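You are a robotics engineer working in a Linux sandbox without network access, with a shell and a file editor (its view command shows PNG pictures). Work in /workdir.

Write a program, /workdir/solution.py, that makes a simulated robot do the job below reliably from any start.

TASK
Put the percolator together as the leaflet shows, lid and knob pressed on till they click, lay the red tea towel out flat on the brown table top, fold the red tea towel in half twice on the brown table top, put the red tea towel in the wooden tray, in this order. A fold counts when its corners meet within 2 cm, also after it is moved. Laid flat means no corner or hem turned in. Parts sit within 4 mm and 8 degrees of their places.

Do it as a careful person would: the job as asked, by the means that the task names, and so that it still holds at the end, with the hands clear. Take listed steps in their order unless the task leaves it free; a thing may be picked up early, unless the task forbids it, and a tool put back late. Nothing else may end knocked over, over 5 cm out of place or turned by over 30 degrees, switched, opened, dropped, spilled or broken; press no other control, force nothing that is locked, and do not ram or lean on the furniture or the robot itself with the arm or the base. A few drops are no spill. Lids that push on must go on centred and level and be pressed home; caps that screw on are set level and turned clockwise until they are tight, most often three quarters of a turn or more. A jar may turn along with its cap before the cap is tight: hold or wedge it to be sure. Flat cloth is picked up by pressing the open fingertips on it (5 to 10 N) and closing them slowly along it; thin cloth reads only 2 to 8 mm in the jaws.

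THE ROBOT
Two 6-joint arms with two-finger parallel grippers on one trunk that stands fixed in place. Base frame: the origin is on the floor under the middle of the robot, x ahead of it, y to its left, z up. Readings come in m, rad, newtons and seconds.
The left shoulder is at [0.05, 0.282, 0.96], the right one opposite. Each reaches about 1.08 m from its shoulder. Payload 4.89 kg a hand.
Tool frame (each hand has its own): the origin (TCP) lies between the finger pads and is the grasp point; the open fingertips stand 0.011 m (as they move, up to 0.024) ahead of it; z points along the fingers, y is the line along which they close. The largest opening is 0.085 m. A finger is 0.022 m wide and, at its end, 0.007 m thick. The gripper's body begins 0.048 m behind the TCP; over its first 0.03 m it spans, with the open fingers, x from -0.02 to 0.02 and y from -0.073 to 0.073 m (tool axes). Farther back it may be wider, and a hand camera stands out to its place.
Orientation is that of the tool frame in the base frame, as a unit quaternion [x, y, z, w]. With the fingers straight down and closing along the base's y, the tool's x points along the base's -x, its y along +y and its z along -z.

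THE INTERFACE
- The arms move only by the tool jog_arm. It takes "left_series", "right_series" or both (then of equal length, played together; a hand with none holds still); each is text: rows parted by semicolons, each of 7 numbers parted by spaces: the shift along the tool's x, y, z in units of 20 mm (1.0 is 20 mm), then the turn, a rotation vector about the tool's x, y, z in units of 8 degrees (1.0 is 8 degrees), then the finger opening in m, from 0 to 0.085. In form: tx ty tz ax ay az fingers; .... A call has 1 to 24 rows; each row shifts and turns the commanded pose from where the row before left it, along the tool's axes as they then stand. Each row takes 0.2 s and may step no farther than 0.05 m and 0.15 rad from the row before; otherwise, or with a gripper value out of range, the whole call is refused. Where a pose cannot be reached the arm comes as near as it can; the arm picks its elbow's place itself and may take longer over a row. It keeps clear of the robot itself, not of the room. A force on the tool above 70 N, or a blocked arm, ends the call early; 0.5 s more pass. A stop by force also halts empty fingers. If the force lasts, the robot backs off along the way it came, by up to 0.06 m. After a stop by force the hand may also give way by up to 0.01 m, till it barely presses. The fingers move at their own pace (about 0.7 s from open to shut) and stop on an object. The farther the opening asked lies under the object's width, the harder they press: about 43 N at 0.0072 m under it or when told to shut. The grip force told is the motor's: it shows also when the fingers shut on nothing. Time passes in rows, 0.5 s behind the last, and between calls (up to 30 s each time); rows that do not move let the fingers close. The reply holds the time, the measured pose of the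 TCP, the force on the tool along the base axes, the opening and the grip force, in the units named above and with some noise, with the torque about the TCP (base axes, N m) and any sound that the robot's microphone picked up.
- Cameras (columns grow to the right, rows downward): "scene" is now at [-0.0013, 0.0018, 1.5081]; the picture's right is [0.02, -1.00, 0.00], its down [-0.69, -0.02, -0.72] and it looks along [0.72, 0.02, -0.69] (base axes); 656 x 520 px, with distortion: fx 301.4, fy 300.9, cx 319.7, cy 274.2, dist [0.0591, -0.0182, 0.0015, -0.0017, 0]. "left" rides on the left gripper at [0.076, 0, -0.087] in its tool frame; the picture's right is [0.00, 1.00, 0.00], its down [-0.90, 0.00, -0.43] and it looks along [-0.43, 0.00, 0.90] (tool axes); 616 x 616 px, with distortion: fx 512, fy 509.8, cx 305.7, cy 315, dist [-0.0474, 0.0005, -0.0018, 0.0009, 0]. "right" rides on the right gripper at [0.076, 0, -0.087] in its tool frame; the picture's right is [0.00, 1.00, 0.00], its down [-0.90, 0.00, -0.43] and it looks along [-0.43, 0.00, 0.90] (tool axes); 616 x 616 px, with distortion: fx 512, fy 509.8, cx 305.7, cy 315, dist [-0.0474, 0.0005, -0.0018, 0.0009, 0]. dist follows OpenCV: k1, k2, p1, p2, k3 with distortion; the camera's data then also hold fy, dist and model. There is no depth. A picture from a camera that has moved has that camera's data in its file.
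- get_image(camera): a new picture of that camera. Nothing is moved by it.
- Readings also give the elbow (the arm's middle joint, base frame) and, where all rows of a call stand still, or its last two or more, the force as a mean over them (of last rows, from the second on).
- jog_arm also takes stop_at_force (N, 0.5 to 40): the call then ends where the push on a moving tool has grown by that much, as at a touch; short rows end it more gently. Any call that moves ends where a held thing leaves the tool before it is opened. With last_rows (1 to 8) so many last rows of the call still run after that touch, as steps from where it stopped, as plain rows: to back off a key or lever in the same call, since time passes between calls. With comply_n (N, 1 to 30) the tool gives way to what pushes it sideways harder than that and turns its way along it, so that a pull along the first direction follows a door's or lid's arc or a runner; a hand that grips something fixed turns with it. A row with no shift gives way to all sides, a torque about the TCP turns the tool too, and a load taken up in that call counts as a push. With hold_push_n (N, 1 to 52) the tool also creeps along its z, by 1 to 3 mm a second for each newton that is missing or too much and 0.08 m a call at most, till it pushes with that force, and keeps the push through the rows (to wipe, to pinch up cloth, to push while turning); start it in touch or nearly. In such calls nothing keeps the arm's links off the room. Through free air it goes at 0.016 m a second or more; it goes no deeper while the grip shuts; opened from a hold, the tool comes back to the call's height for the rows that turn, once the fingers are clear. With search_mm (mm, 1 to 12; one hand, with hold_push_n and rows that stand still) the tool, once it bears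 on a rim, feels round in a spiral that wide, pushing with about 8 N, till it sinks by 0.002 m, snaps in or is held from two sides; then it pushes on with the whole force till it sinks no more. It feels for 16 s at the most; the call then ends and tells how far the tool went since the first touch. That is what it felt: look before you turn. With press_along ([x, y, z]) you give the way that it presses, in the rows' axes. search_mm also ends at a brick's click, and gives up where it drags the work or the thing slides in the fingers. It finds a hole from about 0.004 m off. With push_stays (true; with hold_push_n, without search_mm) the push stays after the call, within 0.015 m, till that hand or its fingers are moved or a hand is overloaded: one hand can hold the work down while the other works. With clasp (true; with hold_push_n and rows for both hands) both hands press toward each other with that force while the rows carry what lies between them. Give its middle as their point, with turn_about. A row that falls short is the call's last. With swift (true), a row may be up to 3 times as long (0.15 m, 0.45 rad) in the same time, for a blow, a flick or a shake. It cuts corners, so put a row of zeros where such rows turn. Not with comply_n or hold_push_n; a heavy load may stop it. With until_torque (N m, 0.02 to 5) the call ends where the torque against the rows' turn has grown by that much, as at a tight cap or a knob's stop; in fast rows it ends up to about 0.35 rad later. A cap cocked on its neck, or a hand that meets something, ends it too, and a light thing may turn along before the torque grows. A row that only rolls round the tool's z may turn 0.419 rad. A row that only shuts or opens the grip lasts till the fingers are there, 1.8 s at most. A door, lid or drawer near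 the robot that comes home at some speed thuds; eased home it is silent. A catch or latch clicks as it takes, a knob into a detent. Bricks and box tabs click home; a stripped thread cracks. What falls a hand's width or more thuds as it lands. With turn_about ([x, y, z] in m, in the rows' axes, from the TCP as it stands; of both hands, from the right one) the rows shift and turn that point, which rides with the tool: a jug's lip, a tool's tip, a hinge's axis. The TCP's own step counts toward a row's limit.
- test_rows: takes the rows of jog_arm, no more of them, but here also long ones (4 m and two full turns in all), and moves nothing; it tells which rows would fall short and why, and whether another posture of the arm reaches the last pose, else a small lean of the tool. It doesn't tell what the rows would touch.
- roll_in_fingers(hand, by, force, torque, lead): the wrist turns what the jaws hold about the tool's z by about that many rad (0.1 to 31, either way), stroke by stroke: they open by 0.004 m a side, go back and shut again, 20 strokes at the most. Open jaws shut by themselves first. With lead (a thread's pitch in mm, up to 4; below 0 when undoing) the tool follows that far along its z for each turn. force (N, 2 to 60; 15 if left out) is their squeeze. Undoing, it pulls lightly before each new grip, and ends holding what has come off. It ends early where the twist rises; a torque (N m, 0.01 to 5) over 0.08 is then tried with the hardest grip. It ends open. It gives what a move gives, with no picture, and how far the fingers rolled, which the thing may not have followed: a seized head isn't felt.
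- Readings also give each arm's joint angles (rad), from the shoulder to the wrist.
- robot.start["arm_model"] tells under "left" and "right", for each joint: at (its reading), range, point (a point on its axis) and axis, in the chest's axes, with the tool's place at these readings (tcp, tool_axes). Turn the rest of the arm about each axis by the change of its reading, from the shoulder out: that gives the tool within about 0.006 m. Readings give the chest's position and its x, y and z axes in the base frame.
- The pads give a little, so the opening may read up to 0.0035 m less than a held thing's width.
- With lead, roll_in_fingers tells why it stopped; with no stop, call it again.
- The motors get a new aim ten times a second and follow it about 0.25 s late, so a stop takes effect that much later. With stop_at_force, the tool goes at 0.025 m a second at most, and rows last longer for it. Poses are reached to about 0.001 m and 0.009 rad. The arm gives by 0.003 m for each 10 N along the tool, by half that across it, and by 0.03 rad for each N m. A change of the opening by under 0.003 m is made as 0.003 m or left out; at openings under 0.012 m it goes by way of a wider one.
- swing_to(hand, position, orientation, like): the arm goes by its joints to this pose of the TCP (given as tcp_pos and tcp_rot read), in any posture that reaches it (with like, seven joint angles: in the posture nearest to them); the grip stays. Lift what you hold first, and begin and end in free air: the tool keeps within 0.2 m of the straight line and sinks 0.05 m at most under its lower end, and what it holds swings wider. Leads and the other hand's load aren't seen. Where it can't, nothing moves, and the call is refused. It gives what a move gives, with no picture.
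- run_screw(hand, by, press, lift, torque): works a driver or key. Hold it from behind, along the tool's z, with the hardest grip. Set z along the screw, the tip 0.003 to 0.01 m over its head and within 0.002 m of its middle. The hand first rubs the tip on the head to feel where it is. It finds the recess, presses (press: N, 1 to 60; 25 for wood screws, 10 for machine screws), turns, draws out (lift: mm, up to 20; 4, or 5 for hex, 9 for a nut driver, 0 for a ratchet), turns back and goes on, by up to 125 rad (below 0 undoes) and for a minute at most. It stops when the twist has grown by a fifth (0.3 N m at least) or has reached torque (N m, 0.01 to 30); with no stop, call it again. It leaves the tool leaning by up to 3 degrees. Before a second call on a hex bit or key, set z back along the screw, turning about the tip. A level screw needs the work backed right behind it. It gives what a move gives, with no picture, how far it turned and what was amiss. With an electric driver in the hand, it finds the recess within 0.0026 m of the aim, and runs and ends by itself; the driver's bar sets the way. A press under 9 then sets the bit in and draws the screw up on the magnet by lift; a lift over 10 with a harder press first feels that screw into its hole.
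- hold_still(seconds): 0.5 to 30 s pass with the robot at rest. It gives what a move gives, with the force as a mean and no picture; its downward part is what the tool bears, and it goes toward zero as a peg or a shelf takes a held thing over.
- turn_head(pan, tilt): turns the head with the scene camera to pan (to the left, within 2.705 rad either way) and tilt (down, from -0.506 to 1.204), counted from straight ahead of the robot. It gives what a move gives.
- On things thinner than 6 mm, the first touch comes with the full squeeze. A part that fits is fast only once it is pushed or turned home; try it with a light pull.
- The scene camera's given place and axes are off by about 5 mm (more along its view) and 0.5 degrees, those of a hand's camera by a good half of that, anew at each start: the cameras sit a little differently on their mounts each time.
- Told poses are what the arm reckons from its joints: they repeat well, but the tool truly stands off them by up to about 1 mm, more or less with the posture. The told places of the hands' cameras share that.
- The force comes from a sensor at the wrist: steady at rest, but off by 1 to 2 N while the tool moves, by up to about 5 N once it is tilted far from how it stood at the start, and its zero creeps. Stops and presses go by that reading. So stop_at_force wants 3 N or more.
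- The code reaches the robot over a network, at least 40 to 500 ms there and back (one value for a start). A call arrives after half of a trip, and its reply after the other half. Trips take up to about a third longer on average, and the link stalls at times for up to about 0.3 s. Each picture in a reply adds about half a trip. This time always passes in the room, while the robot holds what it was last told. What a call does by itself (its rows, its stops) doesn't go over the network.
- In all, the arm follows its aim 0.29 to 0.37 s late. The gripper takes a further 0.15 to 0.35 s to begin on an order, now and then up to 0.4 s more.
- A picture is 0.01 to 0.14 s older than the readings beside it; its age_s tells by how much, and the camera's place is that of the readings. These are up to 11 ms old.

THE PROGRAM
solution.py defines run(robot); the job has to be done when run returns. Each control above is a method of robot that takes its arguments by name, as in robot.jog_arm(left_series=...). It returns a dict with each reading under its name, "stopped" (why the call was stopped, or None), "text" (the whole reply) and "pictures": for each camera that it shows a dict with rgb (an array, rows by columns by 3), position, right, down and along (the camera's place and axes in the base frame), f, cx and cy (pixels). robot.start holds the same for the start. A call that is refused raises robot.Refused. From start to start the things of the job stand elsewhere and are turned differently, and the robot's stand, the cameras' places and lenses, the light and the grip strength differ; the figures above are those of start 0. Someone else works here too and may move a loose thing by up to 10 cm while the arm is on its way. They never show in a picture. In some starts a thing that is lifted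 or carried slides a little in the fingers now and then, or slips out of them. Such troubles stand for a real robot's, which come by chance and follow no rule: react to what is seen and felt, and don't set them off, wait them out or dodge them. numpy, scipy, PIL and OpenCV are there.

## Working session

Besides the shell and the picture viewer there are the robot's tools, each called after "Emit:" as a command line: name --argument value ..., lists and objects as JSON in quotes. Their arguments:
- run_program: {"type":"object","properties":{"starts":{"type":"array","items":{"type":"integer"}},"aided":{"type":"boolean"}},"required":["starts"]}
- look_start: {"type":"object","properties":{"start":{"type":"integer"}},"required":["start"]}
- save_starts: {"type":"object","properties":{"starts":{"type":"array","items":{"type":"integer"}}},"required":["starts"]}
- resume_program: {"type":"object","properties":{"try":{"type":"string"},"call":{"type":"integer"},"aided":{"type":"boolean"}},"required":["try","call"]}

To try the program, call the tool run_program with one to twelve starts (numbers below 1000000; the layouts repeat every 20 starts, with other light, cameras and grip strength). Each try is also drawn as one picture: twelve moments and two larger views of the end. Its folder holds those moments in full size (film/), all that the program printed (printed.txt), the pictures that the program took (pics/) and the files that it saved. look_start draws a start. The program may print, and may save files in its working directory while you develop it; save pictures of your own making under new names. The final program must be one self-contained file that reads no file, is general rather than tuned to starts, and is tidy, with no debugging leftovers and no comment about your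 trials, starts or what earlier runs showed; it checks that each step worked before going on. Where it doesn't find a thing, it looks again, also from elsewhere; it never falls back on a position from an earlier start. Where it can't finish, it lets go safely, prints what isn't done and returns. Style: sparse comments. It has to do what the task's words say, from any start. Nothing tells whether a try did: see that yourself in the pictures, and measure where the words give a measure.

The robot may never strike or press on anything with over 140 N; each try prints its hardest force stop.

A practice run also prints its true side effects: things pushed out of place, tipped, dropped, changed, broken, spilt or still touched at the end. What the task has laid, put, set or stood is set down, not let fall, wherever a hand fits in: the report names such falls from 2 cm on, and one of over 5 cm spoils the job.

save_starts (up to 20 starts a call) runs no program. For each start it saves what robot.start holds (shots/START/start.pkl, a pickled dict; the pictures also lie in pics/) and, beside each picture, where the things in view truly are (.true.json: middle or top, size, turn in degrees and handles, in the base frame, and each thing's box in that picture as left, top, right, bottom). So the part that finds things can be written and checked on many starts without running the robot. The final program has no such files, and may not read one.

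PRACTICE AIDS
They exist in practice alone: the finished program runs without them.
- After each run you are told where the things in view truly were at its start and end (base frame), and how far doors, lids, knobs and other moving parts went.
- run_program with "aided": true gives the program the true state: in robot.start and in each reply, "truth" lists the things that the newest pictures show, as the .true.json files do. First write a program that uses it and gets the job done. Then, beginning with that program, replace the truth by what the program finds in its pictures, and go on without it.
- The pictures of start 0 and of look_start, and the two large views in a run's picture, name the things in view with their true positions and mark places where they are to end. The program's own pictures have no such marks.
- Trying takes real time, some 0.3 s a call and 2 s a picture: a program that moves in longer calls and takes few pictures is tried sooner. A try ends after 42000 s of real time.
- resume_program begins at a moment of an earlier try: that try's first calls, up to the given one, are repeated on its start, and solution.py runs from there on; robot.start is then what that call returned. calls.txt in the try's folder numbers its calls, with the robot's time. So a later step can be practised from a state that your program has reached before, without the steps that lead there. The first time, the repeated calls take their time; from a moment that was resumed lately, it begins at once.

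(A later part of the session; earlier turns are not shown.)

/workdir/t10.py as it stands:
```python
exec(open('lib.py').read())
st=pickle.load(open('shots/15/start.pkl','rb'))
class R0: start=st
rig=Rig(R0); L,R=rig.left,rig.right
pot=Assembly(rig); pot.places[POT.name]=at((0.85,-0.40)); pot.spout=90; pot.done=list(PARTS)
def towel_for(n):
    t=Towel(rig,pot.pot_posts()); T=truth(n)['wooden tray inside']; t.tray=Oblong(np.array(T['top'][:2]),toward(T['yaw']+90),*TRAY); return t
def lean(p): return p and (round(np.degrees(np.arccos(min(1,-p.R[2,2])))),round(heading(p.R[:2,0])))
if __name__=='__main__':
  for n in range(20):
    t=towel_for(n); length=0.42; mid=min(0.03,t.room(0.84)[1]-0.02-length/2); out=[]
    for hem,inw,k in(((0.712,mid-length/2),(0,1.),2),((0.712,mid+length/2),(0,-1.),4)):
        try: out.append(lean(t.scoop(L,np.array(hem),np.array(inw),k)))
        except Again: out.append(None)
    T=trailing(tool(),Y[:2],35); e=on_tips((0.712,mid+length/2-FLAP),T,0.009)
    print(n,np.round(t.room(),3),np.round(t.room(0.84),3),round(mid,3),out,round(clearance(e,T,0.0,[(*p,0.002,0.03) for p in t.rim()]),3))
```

```bash
cd /workdir && ls && cat t14.py && wc -l src/*.py dev/*.py
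```

```text
dev
fake.py
last.sh
lg.sh
lib.py
mk.sh
mont.py
pics
pics.py
res.py
runs
shots
solution.py
src
src_old5
src_old7
start0
t1.py
t10.py
t11.py
t12.py
t13.py
t14.py
t2.py
t3.py
t4.py
t5.py
t6.py
t7.py
t8.py
t9.py
tp.py
truthlib.py
v
vis.py
exec(open('t10.py').read().split("if __name__")[0])
for n in range(20):
    T=truth(n); t=T['brown table top']; tr=T['wooden tray inside']; print(n,t['top'],t['size'],t['yaw'],tr['top'],tr['yaw'])
print(L.chain.range)
def q(h,pos,Rm,via=()):
    k=h.reading("joint angles")[h.chain.used]
    for p,M in list(via)+[(pos,Rm)]:
        k=h.chain.solve(p,M,k)
        if k is None: return None
    return np.degrees(k).round()
for y in(-0.1,-0.05,0,0.05,0.1):
    print('far right',y,q(R,at((0.80,y),0.03),tool(180),[(at((0.8,y),0.03),tool(a)) for a in (40,80,120,150)]))
for y in(-0.05,0,0.05,0.1,0.15):
  for roll in(-90,90):
    print('horiz',y,roll,q(L,at((0.55,y),0.003),tool(0,90,roll),[(at((0.6,y),0.15),tool(0,a,roll*a/80)) for a in (20,40,60,80)]),q(L,at((0.583,y),0.003),tool(0,90,roll),[(at((0.6,y),0.15),tool(0,a,roll*a/80)) for a in (20,40,60,80)]))
    95 src/a_geo.py
   131 src/b_eye.py
    94 src/c_parts.py
   135 src/d_rig.py
   290 src/e_pot.py
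   212 src/f_cloth.py
   237 src/g_towel.py
   240 src/h_job.py
    66 dev/base.py
    97 dev/cv.py
    35 dev/dbg.py
    16 dev/e1.py
    18 dev/e2.py
    43 dev/e3.py
    26 dev/e4.py
    64 dev/e5.py
    17 dev/e6.py
    63 dev/fit.py
    25 dev/kin.py
     4 dev/r1.py
     7 dev/r2.py
     8 dev/x1.py
    65 dev/x2.py
    77 dev/x3.py
     7 dev/x4.py
   136 dev/x5.py
   111 dev/xlib.py
  2319 total
```

```bash
cd /workdir && cat src/a_geo.py src/d_rig.py
```

```text
"""Puts the percolator together, then spreads the tea towel, folds it twice and lays it in the tray."""
from collections import namedtuple

import cv2
import numpy as np
from scipy import ndimage as ndi
from scipy.spatial.transform import Rotation as Rot

TABLE = 0.74
X, Y, UP = np.eye(3)
DOWN = np.diag([-1.0, 1.0, -1.0])
OPEN = 0.085


class Trouble(Exception):
    pass


def norm(v):
    return np.linalg.norm(v, axis=-1)


def unit(v):
    v = np.asarray(v, float)
    return v / (norm(v)[..., None] + 1e-12)


def cross(a, b):
    return a[..., 0] * b[..., 1] - a[..., 1] * b[..., 0]


def left_of(v):
    return np.stack([-v[..., 1], v[..., 0]], -1)


def heading(v):
    return np.degrees(np.arctan2(v[1], v[0]))


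def toward(degrees):
    a = np.radians(degrees)
    return np.stack([np.cos(a), np.sin(a)], -1)


def at(xy, height=0.0):
    return np.array([xy[0], xy[1], TABLE + height])


def turn(axis, degrees):
    return Rot.from_rotvec(np.radians(degrees) * unit(axis)).as_matrix()


def tool(yaw=0.0, lean=0.0, roll=0.0):
    """Fingers down, tipped by lean toward the heading yaw, and rolled about their own line."""
    return turn(UP, yaw) @ turn(Y, -lean) @ turn(UP, roll) @ DOWN


def tip_ahead(width):
    return np.sqrt(0.0575 ** 2 - (width / 2 - 0.0055) ** 2) - 0.033


def tip_drop(R, width):
    """How far the lowest point of the rounded fingertips lies under the TCP."""
    return -R[2, 2] * (tip_ahead(width) - 0.004) + 0.004 + 0.007 * abs(R[2, 0]) + (width / 2 + 0.006) * abs(R[2, 1])


class Chain:
    """An arm's kinematics."""

    def __init__(self, model, chest):
        self.used = [i for i, a in enumerate(model["axis"]) if np.any(a)]
        self.zero, self.range, point, axis = (np.array(model[k], float)[self.used] for k in ("at", "range", "point", "axis"))
        self.point, self.axis = point + chest, unit(axis)
        self.tcp = np.array(model["tcp"]) + chest
        self.axes = Rot.from_matrix(np.array(model["tool_axes"]).T).as_matrix()

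    def forward(self, q):
        R, t, points, axes = np.eye(3), np.zeros(3), [], []
        for T, p, a in zip(Rot.from_rotvec(self.axis * (q - self.zero)[:, None]).as_matrix(), self.point, self.axis):
            points.append(R @ p + t)
            axes.append(R @ a)
            t, R = t + R @ (p - T @ p), R @ T
        return R @ self.tcp + t, R @ self.axes, np.array(points), np.array(axes)

    def solve(self, pos, R, q):
        """Joint angles near q for the pose, or None where it is out of reach or close to a singular posture."""
        for _ in range(25):
            p0, R0, points, axes = self.forward(q)
            miss = np.r_[pos - p0, 0.3 * Rot.from_matrix(R @ R0.T).as_rotvec()]
            J = np.vstack([np.cross(axes, p0 - points).T, 0.3 * axes.T])
            if norm(miss) < 5e-4:
                return q if abs(q[2]) > 0.3 and abs(np.sin(q[4])) > 0.3 else None
            step = np.linalg.solve(J.T @ J + 1e-4 * np.eye(len(q)), J.T @ miss)
            q = np.clip(q + step * min(1, 0.4 / np.abs(step).max()), self.range[:, 0] + 0.06, self.range[:, 1] - 0.06)
        return None


# Moving the robot

def axes_of(angles):
    return Rot.from_rotvec(angles[:3], degrees=True).as_matrix() @ tool(angles[3])


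class Rig:
    def __init__(self, robot):
        self.robot, self.reply, self.snaps = robot, robot.start, 0
        self.left, self.right = Hand(self, "left"), Hand(self, "right")

    def play(self, paths, **options):
        """Sends rows of (place, axes, opening) for one hand or both; True if nothing stopped them."""
        last = {hand: (hand.pos, hand.R) for hand in paths}
        count = len(next(iter(paths.values())))
        size = int(np.ceil(count / np.ceil(count / 24)))
        for first in range(0, count, size):
            series = {}
            for hand, path in paths.items():
                rows = []
                for pos, R, hand.asked in path[first:first + size]:
                    pos0, R0 = last[hand]
                    spin = Rot.from_matrix(R0.T @ R).as_rotvec(degrees=True)
                    rows.append(" ".join("%.5f" % v for v in (*(R0.T @ (pos - pos0) / 0.02), *(spin / 8), hand.asked)))
                    last[hand] = pos, R
                series[hand.name + "_series"] = "; ".join(rows)
            self.reply = self.robot.jog_arm(**series, **options)
            self.snaps += "snap" in self.reply["text"]
            if self.reply["stopped"] or "out of reach" in self.reply["text"]:
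                return False
        return True

    def glide(self, routes, speed=0.22, ease=0.4, **options):
        """Leads the hands together through their waypoints (place, axes, opening); what is None or left out stays."""
        knots = {}
        for hand, route in routes.items():
            knots[hand] = [(hand.pos, hand.R, hand.asked)]
            for stop in route:
                knots[hand].append(tuple(old if new is None else new for old, new in zip(knots[hand][-1], (*stop, None, None))))
        poses = {hand: np.array([np.r_[pos, hand.angles(pos, R)] for pos, R, _ in k]) for hand, k in knots.items()}
        steps = np.diff(list(poses.values()), axis=1)
        legs = np.maximum(norm(steps[..., :3]) / speed, (norm(steps[..., 3:6]) + np.abs(steps[..., 6])) / 40).max(0) + 1e-3
        count = int(np.ceil((legs.sum() + ease) / 0.2))
        pace = np.minimum(1, np.minimum(np.arange(count) + 0.5, count - 0.5 - np.arange(count)) * 0.2 / max(ease, 1e-3))
        pace = pace if pace.sum() * 0.2 >= legs.sum() else np.ones(count)
        along = np.interp(np.cumsum(pace) / pace.sum() * legs.sum(), np.r_[0, np.cumsum(legs)], np.arange(len(legs) + 1))
        paths = {hand: [] for hand in routes}
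        for hand, k in poses.items():
            for s in along:
                i = min(int(s), len(legs) - 1)
                x = k[i] + (k[i + 1] - k[i]) * (s - i)
                paths[hand].append((x[:3], axes_of(x[3:]), knots[hand][i + 1][2]))
        return self.play(paths, **options)

    def wait(self, seconds=0.5):
        self.reply = self.robot.hold_still(seconds=seconds)

    def scene(self):
        return View(self.robot.get_image(camera="scene")["pictures"]["scene"])


class Hand:
    def __init__(self, rig, name):
        self.rig, self.name, self.asked = rig, name, OPEN
        self.side = 1 if name == "left" else -1
        self.chain = Chain(rig.reply["arm_model"][name], np.array(rig.reply["chest position"]))
        self.seat = camera_seat(rig.reply["pictures"][name])

    def reading(self, key):
        return np.array(self.rig.reply[self.name + "_" + key], float)

    pos = property(lambda self: self.reading("tcp_pos"))
    R = property(lambda self: Rot.from_quat(self.reading("tcp_rot")).as_matrix())
    width = property(lambda self: float(self.reading("width")))
    force = property(lambda self: self.reading("contact_force"))

    def look(self):
        picture = self.rig.robot.get_image(camera=self.name)["pictures"][self.name]
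        if self.seat is None and self.width > OPEN - 0.001:
            self.seat = camera_seat(picture)
        return hand_view(picture, self.seat or (MOUNT_AT, MOUNT), self.width)

    def bearing(self, xy):
        return heading(np.asarray(xy[:2]) - self.chain.point[0, :2])

    def angles(self, pos, R):
        """The axes as a tilt (rotation vector) after a yaw, in degrees; the yaw is counted the way the wrist gets there."""
        tilt = Rot.align_vectors([R[:, 2]], [-UP])[0]
        middle = self.bearing(pos) + 10 * self.side
        return np.r_[tilt.as_rotvec(degrees=True), middle + (heading(tilt.inv().apply(-R[:, 0])) - middle + 180) % 360 - 180]

    def reaches(self, *poses):
        q = self.reading("joint angles")[self.chain.used]
        for pos, R in poses:
            roll = self.side * (self.angles(pos, R)[3] - self.bearing(pos)) - 10
            q = self.chain.solve(pos, R, np.r_[q[:5], np.radians(roll)])
            if q is None or abs(roll) > 155:
                return False
        return True

    def leaning(self, pos, R):
        """The pose, with the fingers tipped away from the shoulder as far as the reach asks."""
        axis = np.r_[-left_of(toward(self.bearing(pos))), 0]
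        tipped = [turn(axis, lean) @ R for lean in range(0, 50, 8)]
        return pos, next((T for T in tipped if self.reaches((pos, T))), tipped[-1])

    def move(self, *route, **options):
        return self.rig.glide({self: route}, **options)

    def shift(self, by, **options):
        return self.move((self.pos + by,), **options)

    def settle(self, pos, R):
        self.move((pos, R), speed=0.12)
        if norm(self.pos - pos) > 0.0012:
            self.move((pos, R), speed=0.12, ease=0.2)

    def feel(self, pos, speed=0.025, force=4):
        """Goes straight toward pos; True if it got there without a touch."""
        return self.move((pos,), speed=speed, ease=0, stop_at_force=force)

    def bear(self, force):
        """Rises or sinks a little, till the wrist reads this upward force; True if it does."""
        for _ in range(3):
            extra = self.force[2] - force
            if abs(extra) < 1.2:
                break
            self.shift(UP * 0.00055 * extra, speed=0.03, ease=0.2)
        return abs(self.force[2] - force) < 1.5

    def grip(self, width):
        self.rig.play({self: [(self.pos, self.R, width)]})
        return self.width
```

```bash
cd /workdir && cat src/g_towel.py
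```

```text
# Handling cloth

FRONT = 0.61
SPAN, INSET, FLAP = 0.044, 0.013, 0.045
# spot: where the jaws shut; sweep: how far they travel to it while they shut; R: the tool's axes; span: the opening before;
# rise: how much higher the inner finger stands than the outer one, which travels
Pinch = namedtuple("Pinch", "spot sweep R span rise")


    """The towel has to be looked at anew."""


def flat3(xy):
    return np.r_[xy[:2], 0.0]


def facing(camera_side, lean=0.0):
    """Fingers down with the camera toward this side, leaning by lean away from it."""
    return tool(heading(-np.asarray(camera_side)), lean)


def on_tips(xy, R, height, width=0.0):
    """The TCP's place for the fingertips at this place and height over the table."""
    return at(xy - R[:2, 2] * tip_ahead(width), height + tip_drop(R, width))


def trailing(R, way, degrees):
    """The tool tipped so that its fingertips lag behind on this way."""
    return turn(flat3(left_of(way)), degrees) @ R


def shutting(pinch, share, height):
    """The tool's pose when this share of the pinch is made."""
    tilt = np.arcsin(np.clip(pinch.rise / (pinch.span * (1 - share) + 0.01), -0.35, 0.35))
    R = trailing(pinch.R, -pinch.sweep, np.degrees(tilt))
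    return on_tips(pinch.spot - pinch.sweep * (1 - share), R, height, pinch.span * (1 - share)), R


class ClothHands:
    def __init__(self, rig, posts):
        self.rig, self.hands, self.posts = rig, (rig.left, rig.right), posts
        self.tray, self.centre, self.holders = None, np.array([0.88, 0.1]), []

    @property
    def free(self):
        return [hand for hand in self.hands if hand not in self.holders]

    def fly(self, goals):
        """Takes the free hands to their poses from above; one that has none gets out of the way."""
        routes = {}
        for hand in self.free:
            pos, R, width = goals.get(hand) or (at((0.6, 0.45 * hand.side), 0.36), tool(), OPEN)
            height = 0.22 if min(pos[1], hand.pos[1]) < self.posts[0][1] + 0.2 else 0.12
            routes[hand] = [hand.leaning(at(hand.pos, max(hand.pos[2] - TABLE, height)), hand.R),
                            (*hand.leaning(at(pos, max(pos[2] - TABLE, height)), R), width), (pos, R)]
        if routes and not self.rig.glide(routes):
            for hand in self.free:
                hand.move((hand.pos + [-0.02, 0.08 * hand.side, 0.05],), hand.leaning(at((0.62, 0.4 * hand.side), 0.3), tool()))
            raise Again("the way was blocked")

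    def overlook(self, centre):
        x = np.clip(centre[0] - 0.075, 0.66, 0.72)
        R = tool(0, np.clip(np.degrees(np.arctan((centre[0] - 0.075 - x) / 0.47)), 0, 25))
        y = np.clip(centre[1], -0.15, 0.25)
        self.fly({hand: (*hand.leaning(at((x, y + 0.13 * hand.side), 0.38), R), OPEN) for hand in self.free})
        return [hand.look() for hand in self.free]

    def survey(self):
        for retry in (self.centre, (0.78, 0.0), (0.95, 0.1), (0.85, 0.35), (0.8, -0.2)):
            sight = see_towel(self.overlook(retry))
            if sight and not sight.whole and not self.holders:
                sight = see_towel(self.overlook(sight.centre))
            if sight:
                self.centre = sight.centre
                log("sight", sight.whole, sight.centre, [(t.at.round(3).tolist(), round(t.angle), round(t.score, 2)) for t in sight.tips], TRUTH("red tea towel"))
                return sight
        raise Trouble("the towel was not found")

    def find_tray(self):
        guess = see_tray(self.rig.scene()) or self.tray
        for x, y in ([guess.centre] if guess else []) + [(0.87, 0.42), (0.87, 0.62), (0.87, 0.25)]:
            self.fly({self.rig.left: (at((min(x - 0.1, 0.76), y), 0.36), tool(0, 8), OPEN)})
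            self.tray = see_tray(self.rig.left.look())
            if self.tray:
                return
        raise Trouble("the tray was not found")

    def rim(self):
        corners = corners_of(self.tray)
        return np.vstack([np.linspace(a, b, 30) for a, b in zip(corners, np.roll(corners, 1, 0))])

    def room(self, depth=1.0):
        """The span of y in which the hands are clear of the percolator and of the tray, up to this x."""
        rim = self.rim()
        return self.posts[0][1] + 0.16, min(rim[rim[:, 0] < depth, 1].min(initial=1) - 0.03, 0.3)

    def obstacles(self):
        return self.posts + [(*p, 0.002, 0.03) for p in self.rim()]

    def fits(self, hand, pinch):
        posts = self.obstacles() + [(*pinch.spot, 5, -0.006)]
        first, last = shutting(pinch, 0, 0), shutting(pinch, 1, 0)
        return (min(pinch.spot[0], (pinch.spot - 2 * pinch.sweep)[0]) > FRONT + 0.008
                and min(clearance(*first, pinch.span, posts), clearance(*last, 0, posts)) > 0.003
                and hand.reaches((first[0] + UP * 0.1, first[1]), first, last))

    def aim(self, hand, spot, sweep, sides, span=SPAN, rise=0.0, leans=(0, 10, -10, 20, -20, 30, -30)):
        """A pinch there that the hand can make, with its camera toward one of these sides."""
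        options = (Pinch(spot, sweep, facing(side, lean), span, rise) for lean in leans for side in sides)
        return next((pinch for pinch in options if self.fits(hand, pinch)), None)

    def scoop(self, hand, hem, inward, layers):
        """A pinch that takes all the layers: the outer finger pushes their hems along the table toward the inner one."""
        side = left_of(inward) * -np.sign(left_of(inward)[0])
        pinch = self.aim(hand, hem + FLAP * inward, 0.026 * inward, [side, -side], 0.052, 0.001 * layers)
        if pinch is None:
            raise Again("the hem is out of reach")
        return pinch

    def level(self, pinches):
        """Rocks the open jaws on the cloth, to feel how much higher it lies under the inner finger."""
        def rock(rises):
            rows = {}
            for hand, p in pinches.items():
                pos, R = shutting(p._replace(rise=rises[hand]), 0, 0)
                spin = Rot.from_matrix(hand.R.T @ R).as_rotvec()
                rows[hand] = [(hand.pos + flat3(pos - hand.pos) * s, hand.R @ Rot.from_rotvec(spin * s).as_matrix(), p.span)
                              for s in np.minimum(np.arange(1, 10) / 3, 1)]
            self.rig.play(rows, hold_push_n=7)
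            return {hand: hand.pos[2] + 0.0001 * hand.force[2] - tip_drop(hand.R, p.span) for hand, p in pinches.items()}

        outer, inner = rock({hand: 0.006 + p.rise for hand, p in pinches.items()}), rock(dict.fromkeys(pinches, -0.005))
        rises = {hand: np.clip(inner[hand] - outer[hand], -0.005, 0.006 + p.rise) for hand, p in pinches.items()}
        log("level", [round(r * 1000, 1) for r in rises.values()], [round((z - TABLE) * 1000, 1) for z in outer.values()])
        rock(rises)
        return {hand: p._replace(rise=rises[hand]) for hand, p in pinches.items()}

    def shut(self, pinches, push, start):
        """Presses the fingertips on the cloth and shuts them along it; the fingers follow their orders two rows after the arm."""
        rows = {}
        for hand, p in pinches.items():
            first = np.clip(1 - hand.width / p.span, 0, 1)
            shares = np.r_[[first] * start, np.linspace(first, 1, 10)[1:], 1, 1, 1]
            lift = UP * (hand.pos - shutting(p, first, -0.002 * first)[0])[2]
            poses = [shutting(p, made, -0.002 * made) for made in shares]
            rows[hand] = [(pos + lift, R, p.span * (1 - asked)) for (pos, R), asked in zip(poses, shares[2:])]
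        return self.rig.play(rows, hold_push_n=push)

    def pinch(self, pinches, sight, push=7):
        """Pinches the cloth up, where it still lies as it was seen; True if each of these hands holds it."""
        self.fly({hand: (*shutting(p, 0, 0.07), p.span) for hand, p in pinches.items()})
        if any(has_moved(sight, hand.look(), p.spot) for hand, p in pinches.items()):
            raise Again("the towel was moved")
        self.rig.glide({hand: [shutting(p, 0, 0.006)] for hand, p in pinches.items()}, speed=0.07)
        SHOT("over", pinches)
        if any(p.sweep.any() for p in pinches.values()):
            pinches = self.level(pinches)
        for start in (8, 4, 4):
            if self.shut(pinches, push, start):
                break
        SHOT("shut", pinches)
        self.rig.glide({hand: [(hand.pos + UP * (0.006 + 0.0005 * push), None, 0)] for hand in pinches}, speed=0.05)
        SHOT("lifted", pinches)
        self.holders += [hand for hand in pinches if hand.width > 0.0006]
        return all(hand in self.holders for hand in pinches)

    def carry(self, routes, **options):
        """Moves the hands that hold the towel, and makes sure that they still do."""
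        arrived = self.rig.glide(routes, **options)
        held = [hand for hand in self.holders if hand.width > 0.0006]
        if held != self.holders:
            self.holders = held
            raise Again("the towel slipped")
        return arrived

    def hang(self, ends, upright, way, run, height, lean):
        """Lifts the towel and wheels it round to where a lay along this way begins."""
        axes = {hand: trailing(upright[hand], way, lean) for hand in ends}
        first, last = np.array([hand.pos for hand in ends]), np.array([on_tips(end - way * run, axes[hand], height) for hand, end in ends.items()])
        before, after = first - first.mean(0), last - last.mean(0)
        spin = (heading(after[0]) - heading(before[0]) + 180) % 360 - 180
        routes = {hand: [(hand.pos + UP * 0.04,)] for hand in ends}
        for s, risen in ((0.2, 0.6), (0.45, 1), (0.7, 1), (1, 1)):
            places = (1 - s) * (first.mean(0) + before @ turn(UP, spin * s).T) + s * (last.mean(0) + after @ turn(UP, spin * (s - 1)).T)
            places[:, 2] = first[:, 2] + (last - first)[:, 2] * risen
            for i, hand in enumerate(ends):
                R = axes_of((1 - s) * hand.angles(first[i], hand.R) + s * hand.angles(last[i], axes[hand]))
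                routes[hand].append(hand.leaning(places[i], R))
        if not self.carry(routes, speed=0.15):
            raise Again("the way was blocked")
        self.rig.wait()
        SCENE("hung", ends)

    def stretch(self):
        """Draws the hands apart till the cloth is taut; gives their distance."""
        left, right = self.hands
        spare = (0.45 - norm(left.pos - right.pos)) / 2
        self.carry({hand: [(hand.pos + Y * hand.side * spare,)] for hand in self.hands}, speed=0.01, ease=0, stop_at_force=4)
        log("taut", norm(left.pos - right.pos), left.force, right.force)
        return norm(left.pos - right.pos)

    def sweep(self, ends, upright, way, steps, speed=0.12):
        """Leads the hands along the way to their ends; a step is (distance before the end, height, lean)."""
        def pose(hand, back, height, lean):
            R = trailing(upright[hand], way, lean)
            return on_tips(ends[hand] - way * back, R, height), R

        if not self.carry({hand: [pose(hand, *step) for step in steps] for hand in ends}, speed=speed):
            raise Again("the way was blocked")

    def let_go(self, hands, side=None, width=0.035):
        """Opens the jaws, toward this side alone if one is given, and draws the hands back."""
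        if hands:
            SHOT("down", hands)
            aside = {hand: 0 * UP if side is None else hand.R[:, 1] * np.sign(hand.R[:2, 1] @ side) * width / 2 for hand in hands}
            self.rig.play({hand: [(hand.pos + aside[hand] * s, hand.R, width * s) for s in (0.25, 0.5, 0.75, 1, 1, 1)] for hand in hands})
            self.holders = [hand for hand in self.holders if hand not in hands]
            SHOT("opened", hands)
            self.rig.glide({hand: [(hand.pos - 0.055 * hand.R[:, 2],)] for hand in hands}, speed=0.07)

    def stroke_off(self, ends, upright, way):
        """Lets go of a hem with the outer fingers pressed on it, and strokes it out along the way."""
        steps = [(0, -20, 0)] * 3 + [(0.001 * i, lean, 0) for i, lean in enumerate((-13, -6, 0, 6, 12), 1)]
        steps += [(0.005 + FLAP * s, 12, SPAN * min(1, 2 * s)) for s in np.linspace(0, 1, 13)[1:]]
        rows = {hand: [] for hand in ends}
        for hand, end in ends.items():
            for on, lean, width in steps:
                R = trailing(upright[hand], way, lean)
                rows[hand].append((on_tips(end + way * (on - width / 2) + Y[:2] * hand.side * 0.06 * on, R, 0.004, width), R, width))
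        SHOT("down", ends)
        self.holders = []
        self.rig.play(rows, hold_push_n=4)
        SHOT("smoothed", ends)
        self.rig.glide({hand: [(hand.pos + UP * 0.04,)] for hand in ends}, speed=0.06)
```

```bash
cd /workdir && cat src/h_job.py
```

```text
# Spreading, folding and putting away the towel

AWAY, BACK, LEFT, ASLANT = X[:2], -X[:2], Y[:2], toward(205)


class Towel(ClothHands):
    def __init__(self, rig, posts):
        super().__init__(rig, posts)
        self.hem_side, self.doubted = {}, []

    def at_corner(self, hand, tip, other):
        """A pinch across that hem of the corner which runs most nearly toward the other place."""
        for hem in sorted(tip.edges, key=lambda edge: edge @ (tip.at - other)):
            inward = left_of(hem) * np.sign(left_of(hem) @ (tip.edges[0] + tip.edges[1]))
            along = 0.02 + 0.04 / np.tan(np.radians(np.clip(tip.angle, 45, 90)))
            pinch = self.aim(hand, tip.at + along * hem + (INSET + SPAN) * inward, SPAN / 2 * inward, (-hem, hem))
            if pinch:
                self.hem_side[hand] = np.sign(pinch.R[:2, 0] @ hem)
                return pinch

    def worth(self, tip):
        return tip.score - 0.5 * sum(norm(tip.at - place) < 0.06 for place in self.doubted)

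    def take(self, pinches, sight):
        if not self.pinch(pinches, sight, 10):
            self.doubted += [p.spot - 2 * p.sweep for hand, p in pinches.items() if hand not in self.holders]
            self.let_go([hand for hand in pinches if len(pinches) == 2 or hand not in self.holders])
            raise Again("the pinch took nothing")

    def trail(self):
        """Hangs the towel from one hand and draws it down to that hand's side, so that the farthest corner trails."""
        hand = self.holders[0]
        lo, hi = self.room(0.85)
        first, last = (max(lo, -0.25), min(hi - 0.01, 0.2))[::hand.side]
        self.fly({})
        rise, top = (hand.leaning(at(xy, height), tool()) for xy, height in (((0.78, (hand.pos[1] + first) / 2), 0.34), ((0.76, first), 0.49)))
        self.carry({hand: [(hand.pos + UP * 0.06,), rise, top]})
        self.rig.wait()
        SCENE("hung", [hand])
        self.carry({hand: [hand.leaning(at((0.765, first + 0.12 * (last - first)), 0.42), tool()),
                           (at((0.75, last - 0.04 * hand.side), 0.08), tool()), (at((0.745, last), 0.045),)]}, speed=0.15)
        self.centre, self.doubted = np.array([0.77, (first + last) / 2]), []

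    def drag(self, sight):
        """Takes the heap where it lies thick and hangs it out."""
        depth = cv2.distanceTransform(sight.mask.astype(np.uint8), cv2.DIST_L2, 3)
        spots = on_plan(np.argwhere(depth > min(0.6 * depth.max(), 28))[::60, ::-1])
        for spot in sorted(spots, key=lambda p: 0.2 * sum(norm(p - q) < 0.04 for q in self.doubted) - norm(p - sight.centre)):
            for hand in sorted(self.hands, key=lambda h: -h.side * spot[1]):
                p = self.aim(hand, spot, np.zeros(2), [-toward(hand.bearing(spot))], 0.06)
                if p:
                    self.doubted.append(spot)
                    self.fly({hand: (on_tips(spot, p.R, 0.07, p.span), p.R, p.span)})
                    hand.feel(on_tips(spot, p.R, 0, p.span), force=6)
                    hand.grip(0)
                    SHOT("heap", [hand])
                    if hand.width > 0.0006:
                        self.holders = [hand]
                        self.trail()
                    return self.let_go([hand])
        raise Trouble("the towel is out of reach")

    def hang_wide(self, x, way, run, height, lean):
        """Hangs the towel taut between the hands; gives the ends and the tools' axes for its lay, and its span."""
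        lo, hi = self.room()
        middle, gap = min(max(0, lo + 0.2), hi - 0.2), min(norm(self.rig.left.pos - self.rig.right.pos) - 0.01, 0.32)
        upright = {hand: facing((0, -hand.side * self.hem_side[hand])) for hand in self.hands}
        self.hang({hand: np.array([x, middle + hand.side * gap / 2]) for hand in self.hands}, upright, way, run, height, lean)
        gap = self.stretch()
        self.centre = np.array([0.77, middle])
        return {hand: np.array([x, middle + hand.side * min(gap, 0.4) / 2]) for hand in self.hands}, upright, gap

    def lay_away(self):
        """Lays the towel away from the robot, so that the free corners come to lie near it."""
        ends, upright, gap = self.hang_wide(0.88, AWAY, 0.225, 0.29, 0)
        if gap < 0.25:
            self.let_go(self.holders[:1])
            return self.trail()
        for hand, end in ends.items():
            R = trailing(upright[hand], AWAY, -20)
            while abs(end[1]) > 0.1 and clearance(on_tips(end, R, 0.02), R, 0.035, self.obstacles()) < 0.012:
                end[1] -= 0.005 * hand.side
        self.sweep(ends, upright, AWAY, [(0.215, 0.23, 15), (0.045, 0.05, 0), (0, 0.02, -20)])
        patch = on_plan_box((0.69, ends[self.rig.right][1] + 0.01), (0.82, ends[self.rig.left][1] - 0.01))
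        covered = cloth_mask(*plan_of(self.rig.scene()))[0][patch].mean()
        log("covered", covered)
        self.doubted = [end + AWAY * 0.03 for end in ends.values()]
        self.let_go(self.holders[:2 if covered > 0.92 else 1], AWAY)

    def lay_flat(self):
        ends, upright, _ = self.hang_wide(0.7, BACK, 0.24, 0.26, 30)
        self.sweep(ends, upright, BACK, [(0.22, 0.225, 30), (0.03, 0.045, 0), (0, 0.028, -20)])
        self.sweep(ends, upright, BACK, [(0, 0.004, -20)], 0.05)
        self.stroke_off(ends, upright, BACK)
        self.doubted = [end + BACK * 0.05 for end in ends.values()]

    def take_pair(self, sight):
        """Takes two corners and lays the towel anew; False if no such pair shows."""
        options = []
        for a in sight.tips:
            for b in sight.tips:
                line = a.at - b.at
                if line[1] > 0.6 * norm(line) and 0.3 < norm(line) < 0.5:
                    hem = min(max(-edge @ unit(line) for edge in a.edges), max(edge @ unit(line) for edge in b.edges)) > 0.9
                    least = min(self.worth(a), self.worth(b)) + 0.5 * hem
                    near_hem = hem and cross(line, sight.centre - b.at) < -0.09 * norm(line)
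                    options += [(least + 0.2 * near_hem, a, b, near_hem)] * int(least > 0.1)
        for _, a, b, near_hem in sorted(options, key=lambda o: -o[0]):
            pinches = {hand: self.at_corner(hand, tip, other.at) for hand, tip, other in zip(self.hands, (a, b), (b, a))}
            if all(pinches.values()):
                log("== pair", a.at, b.at, near_hem)
                self.take(pinches, sight)
                self.lay_flat() if near_hem else self.lay_away()
                return True
        return False

    def take_first(self, sight):
        for tip in sorted(sight.tips, key=self.worth, reverse=True):
            for hand in sorted(self.hands, key=lambda h: -h.side * tip.at[1]):
                pinch = self.worth(tip) > -0.1 and self.at_corner(hand, tip, tip.at - Y[:2] * hand.side)
                if pinch:
                    log("== first", tip.at)
                    self.take({hand: pinch}, sight)
                    self.trail()
                    return True
        return False

    def take_second(self, sight):
        """Takes a corner with the free hand, if it can the one at the other end of the long hem."""
        hand, held = self.free[0], self.holders[0].pos[:2]
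        tips = [tip for tip in sight.tips if (tip.at - held)[1] * hand.side > 0.2]
        farthest = max([norm(tip.at - held) for tip in tips if tip.score > -0.6] + [norm(place - held) for place in self.doubted], default=0)

        def worth(tip):
            return self.worth(tip) + 0.4 * (0.28 < norm(tip.at - held) < farthest - 0.025) - 0.4 * (norm(tip.at - held) < 0.27)

        for tip in sorted(tips, key=worth, reverse=True):
            pinch = worth(tip) > -0.6 and self.at_corner(hand, tip, held)
            if pinch:
                log("== second", tip.at, norm(tip.at - held), farthest)
                self.take({hand: pinch}, sight)
                self.lay_away()
                return True
        return False

    def recover(self):
        """Brings the towel down if a hand holds it in the air."""
        if len(self.holders) == 2:
            self.let_go(self.holders[:1])
        if self.holders and self.holders[0].pos[2] > TABLE + 0.07:
            self.trail()

    def spread(self):
        """Takes the towel by one corner after another till it lies flat; gives what shows of it then."""
        for _ in range(16):
            try:
                self.recover()
                sight = self.survey()
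                if self.holders:
                    if not self.take_second(sight):
                        self.let_go(self.holders)
                elif lies_flat(sight):
                    return sight
                elif not (self.take_pair(sight) or self.take_first(sight)):
                    self.drag(sight)
            except Again as why:
                log("AGAIN", why)
        raise Trouble("the towel does not lie flat")

    def drape(self, ridge, way, drop):
        """Lays the two halves that hang from the line between the hands down together, with this line coming to lie at ridge."""
        left, right = (hand.pos + hand.R[:, 2] * tip_ahead(0) for hand in self.hands)
        line = -left_of(way)
        ends = {hand: ridge + hand.side * line * norm((left - right)[:2]) / 2 for hand in self.hands}
        upright = {hand: turn(UP, heading(line) - heading(left - right)) @ hand.R for hand in self.hands}
        self.hang(ends, upright, way, drop + 0.055, drop + 0.035, 25)
        self.sweep(ends, upright, way, [(drop + 0.04, drop + 0.005, 25), (0.06, 0.03, 25), (0, 0.008, 15)], 0.1)
        self.let_go(self.hands, way, 0.024)
        self.centre = ridge - way * drop / 2

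    def fold_across(self, sight):
        """Lifts the towel by the middles of its long hems."""
        near, far = ends_of(sight.mask, AWAY, 0.026)
        pinches = {hand: self.aim(hand, spot, np.zeros(2), [near - far], leans=leans)
                   for hand, spot, leans in zip(self.hands, (near, far), ([25], [0, 10, 20, 25]))}
        if not all(pinches.values()):
            raise Again("the hems are out of reach")
        if not self.pinch(pinches, sight):
            self.let_go(self.hands)
            raise Again("the pinch took nothing")
        self.drape(np.array([0.7, min(-0.03, self.room(0.84)[1] - 0.2)]), ASLANT, oblong(sight.mask).length / 2 - SPAN / 2)

    def fold_lengthwise(self, sight):
        """Lifts the doubled towel by the middles of its crease and of its hems."""
        (left, right), (hem, crease) = self.hands, ends_of(sight.mask, ASLANT)
        inward = unit(crease - hem)
        pinches = {left: self.aim(left, hem + 0.03 * inward, np.zeros(2), [-inward], leans=[0]),
                   right: self.aim(right, crease - 0.014 * inward, np.zeros(2), [inward], leans=[10])}
        if not all(pinches.values()):
            raise Again("the hems are out of reach")
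        if not self.pinch(pinches, sight):
            self.let_go(self.hands)
            raise Again("the pinch took nothing")
        self.drape(np.array([0.665, min(0.03, self.room(0.84)[1] - 0.15)]), BACK, oblong(sight.mask).length / 2 - SPAN / 2)

    def pat(self, hand, hem, way, floor):
        """Presses down the hump that a pinch has left behind this hem."""
        SHOT("unpatted", [hand])
        R = facing(way * np.sign(way @ [-1, 1]))
        for width, back in ((0.03, 0.022), (OPEN, 0.02)):
            hand.move((on_tips(hem - way * back, R, floor + 0.04, width), R, width))
            hand.feel(on_tips(hem - way * (back - 0.006), R, floor, width), force=6)
            hand.shift(UP * 0.035)
            SHOT("patted", [hand])

    def stow(self, sight):
        """Takes the folded towel by the end where its corners meet and lays it in the tray."""
        hand, shape, (right, left) = self.rig.left, oblong(sight.mask), ends_of(sight.mask, LEFT)
        inward = unit(right - left)
        pinch = self.scoop(hand, left, inward, 4)
        if not self.pinch({hand: pinch}, sight, 15) or hand.width < 0.0033:
            self.let_go([hand])
            raise Again("the pinch did not take all layers")
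        way, drop = -self.tray.along * np.sign(self.tray.along[0]), shape.length - FLAP
        ends = {hand: self.tray.centre + way * (shape.length / 2 - FLAP)}
        upright = {hand: facing(left_of(way) * np.sign(cross(-inward, pinch.R[:2, 0])))}
        self.hang(ends, upright, way, drop, drop + 0.06, 20)
        self.sweep(ends, upright, way, [(drop, drop + 0.01, 20), (0.4 * drop, 0.6 * drop, 20), (0.015, 0.045, 5), (0, 0.016, -10)], 0.08)
        self.let_go([hand], way, 0.045)
        self.pat(hand, ends[hand] + way * (FLAP - 0.006), way, 0.004)
        self.fly({hand: (at((min(self.tray.centre[0] - 0.1, 0.76), self.tray.centre[1]), 0.36), tool(0, 8), OPEN)})
        SHOT("end", [hand])

    def run(self):
        self.find_tray()
        self.fold_across(self.spread())
        self.fold_lengthwise(self.survey())
        self.stow(self.survey())
```

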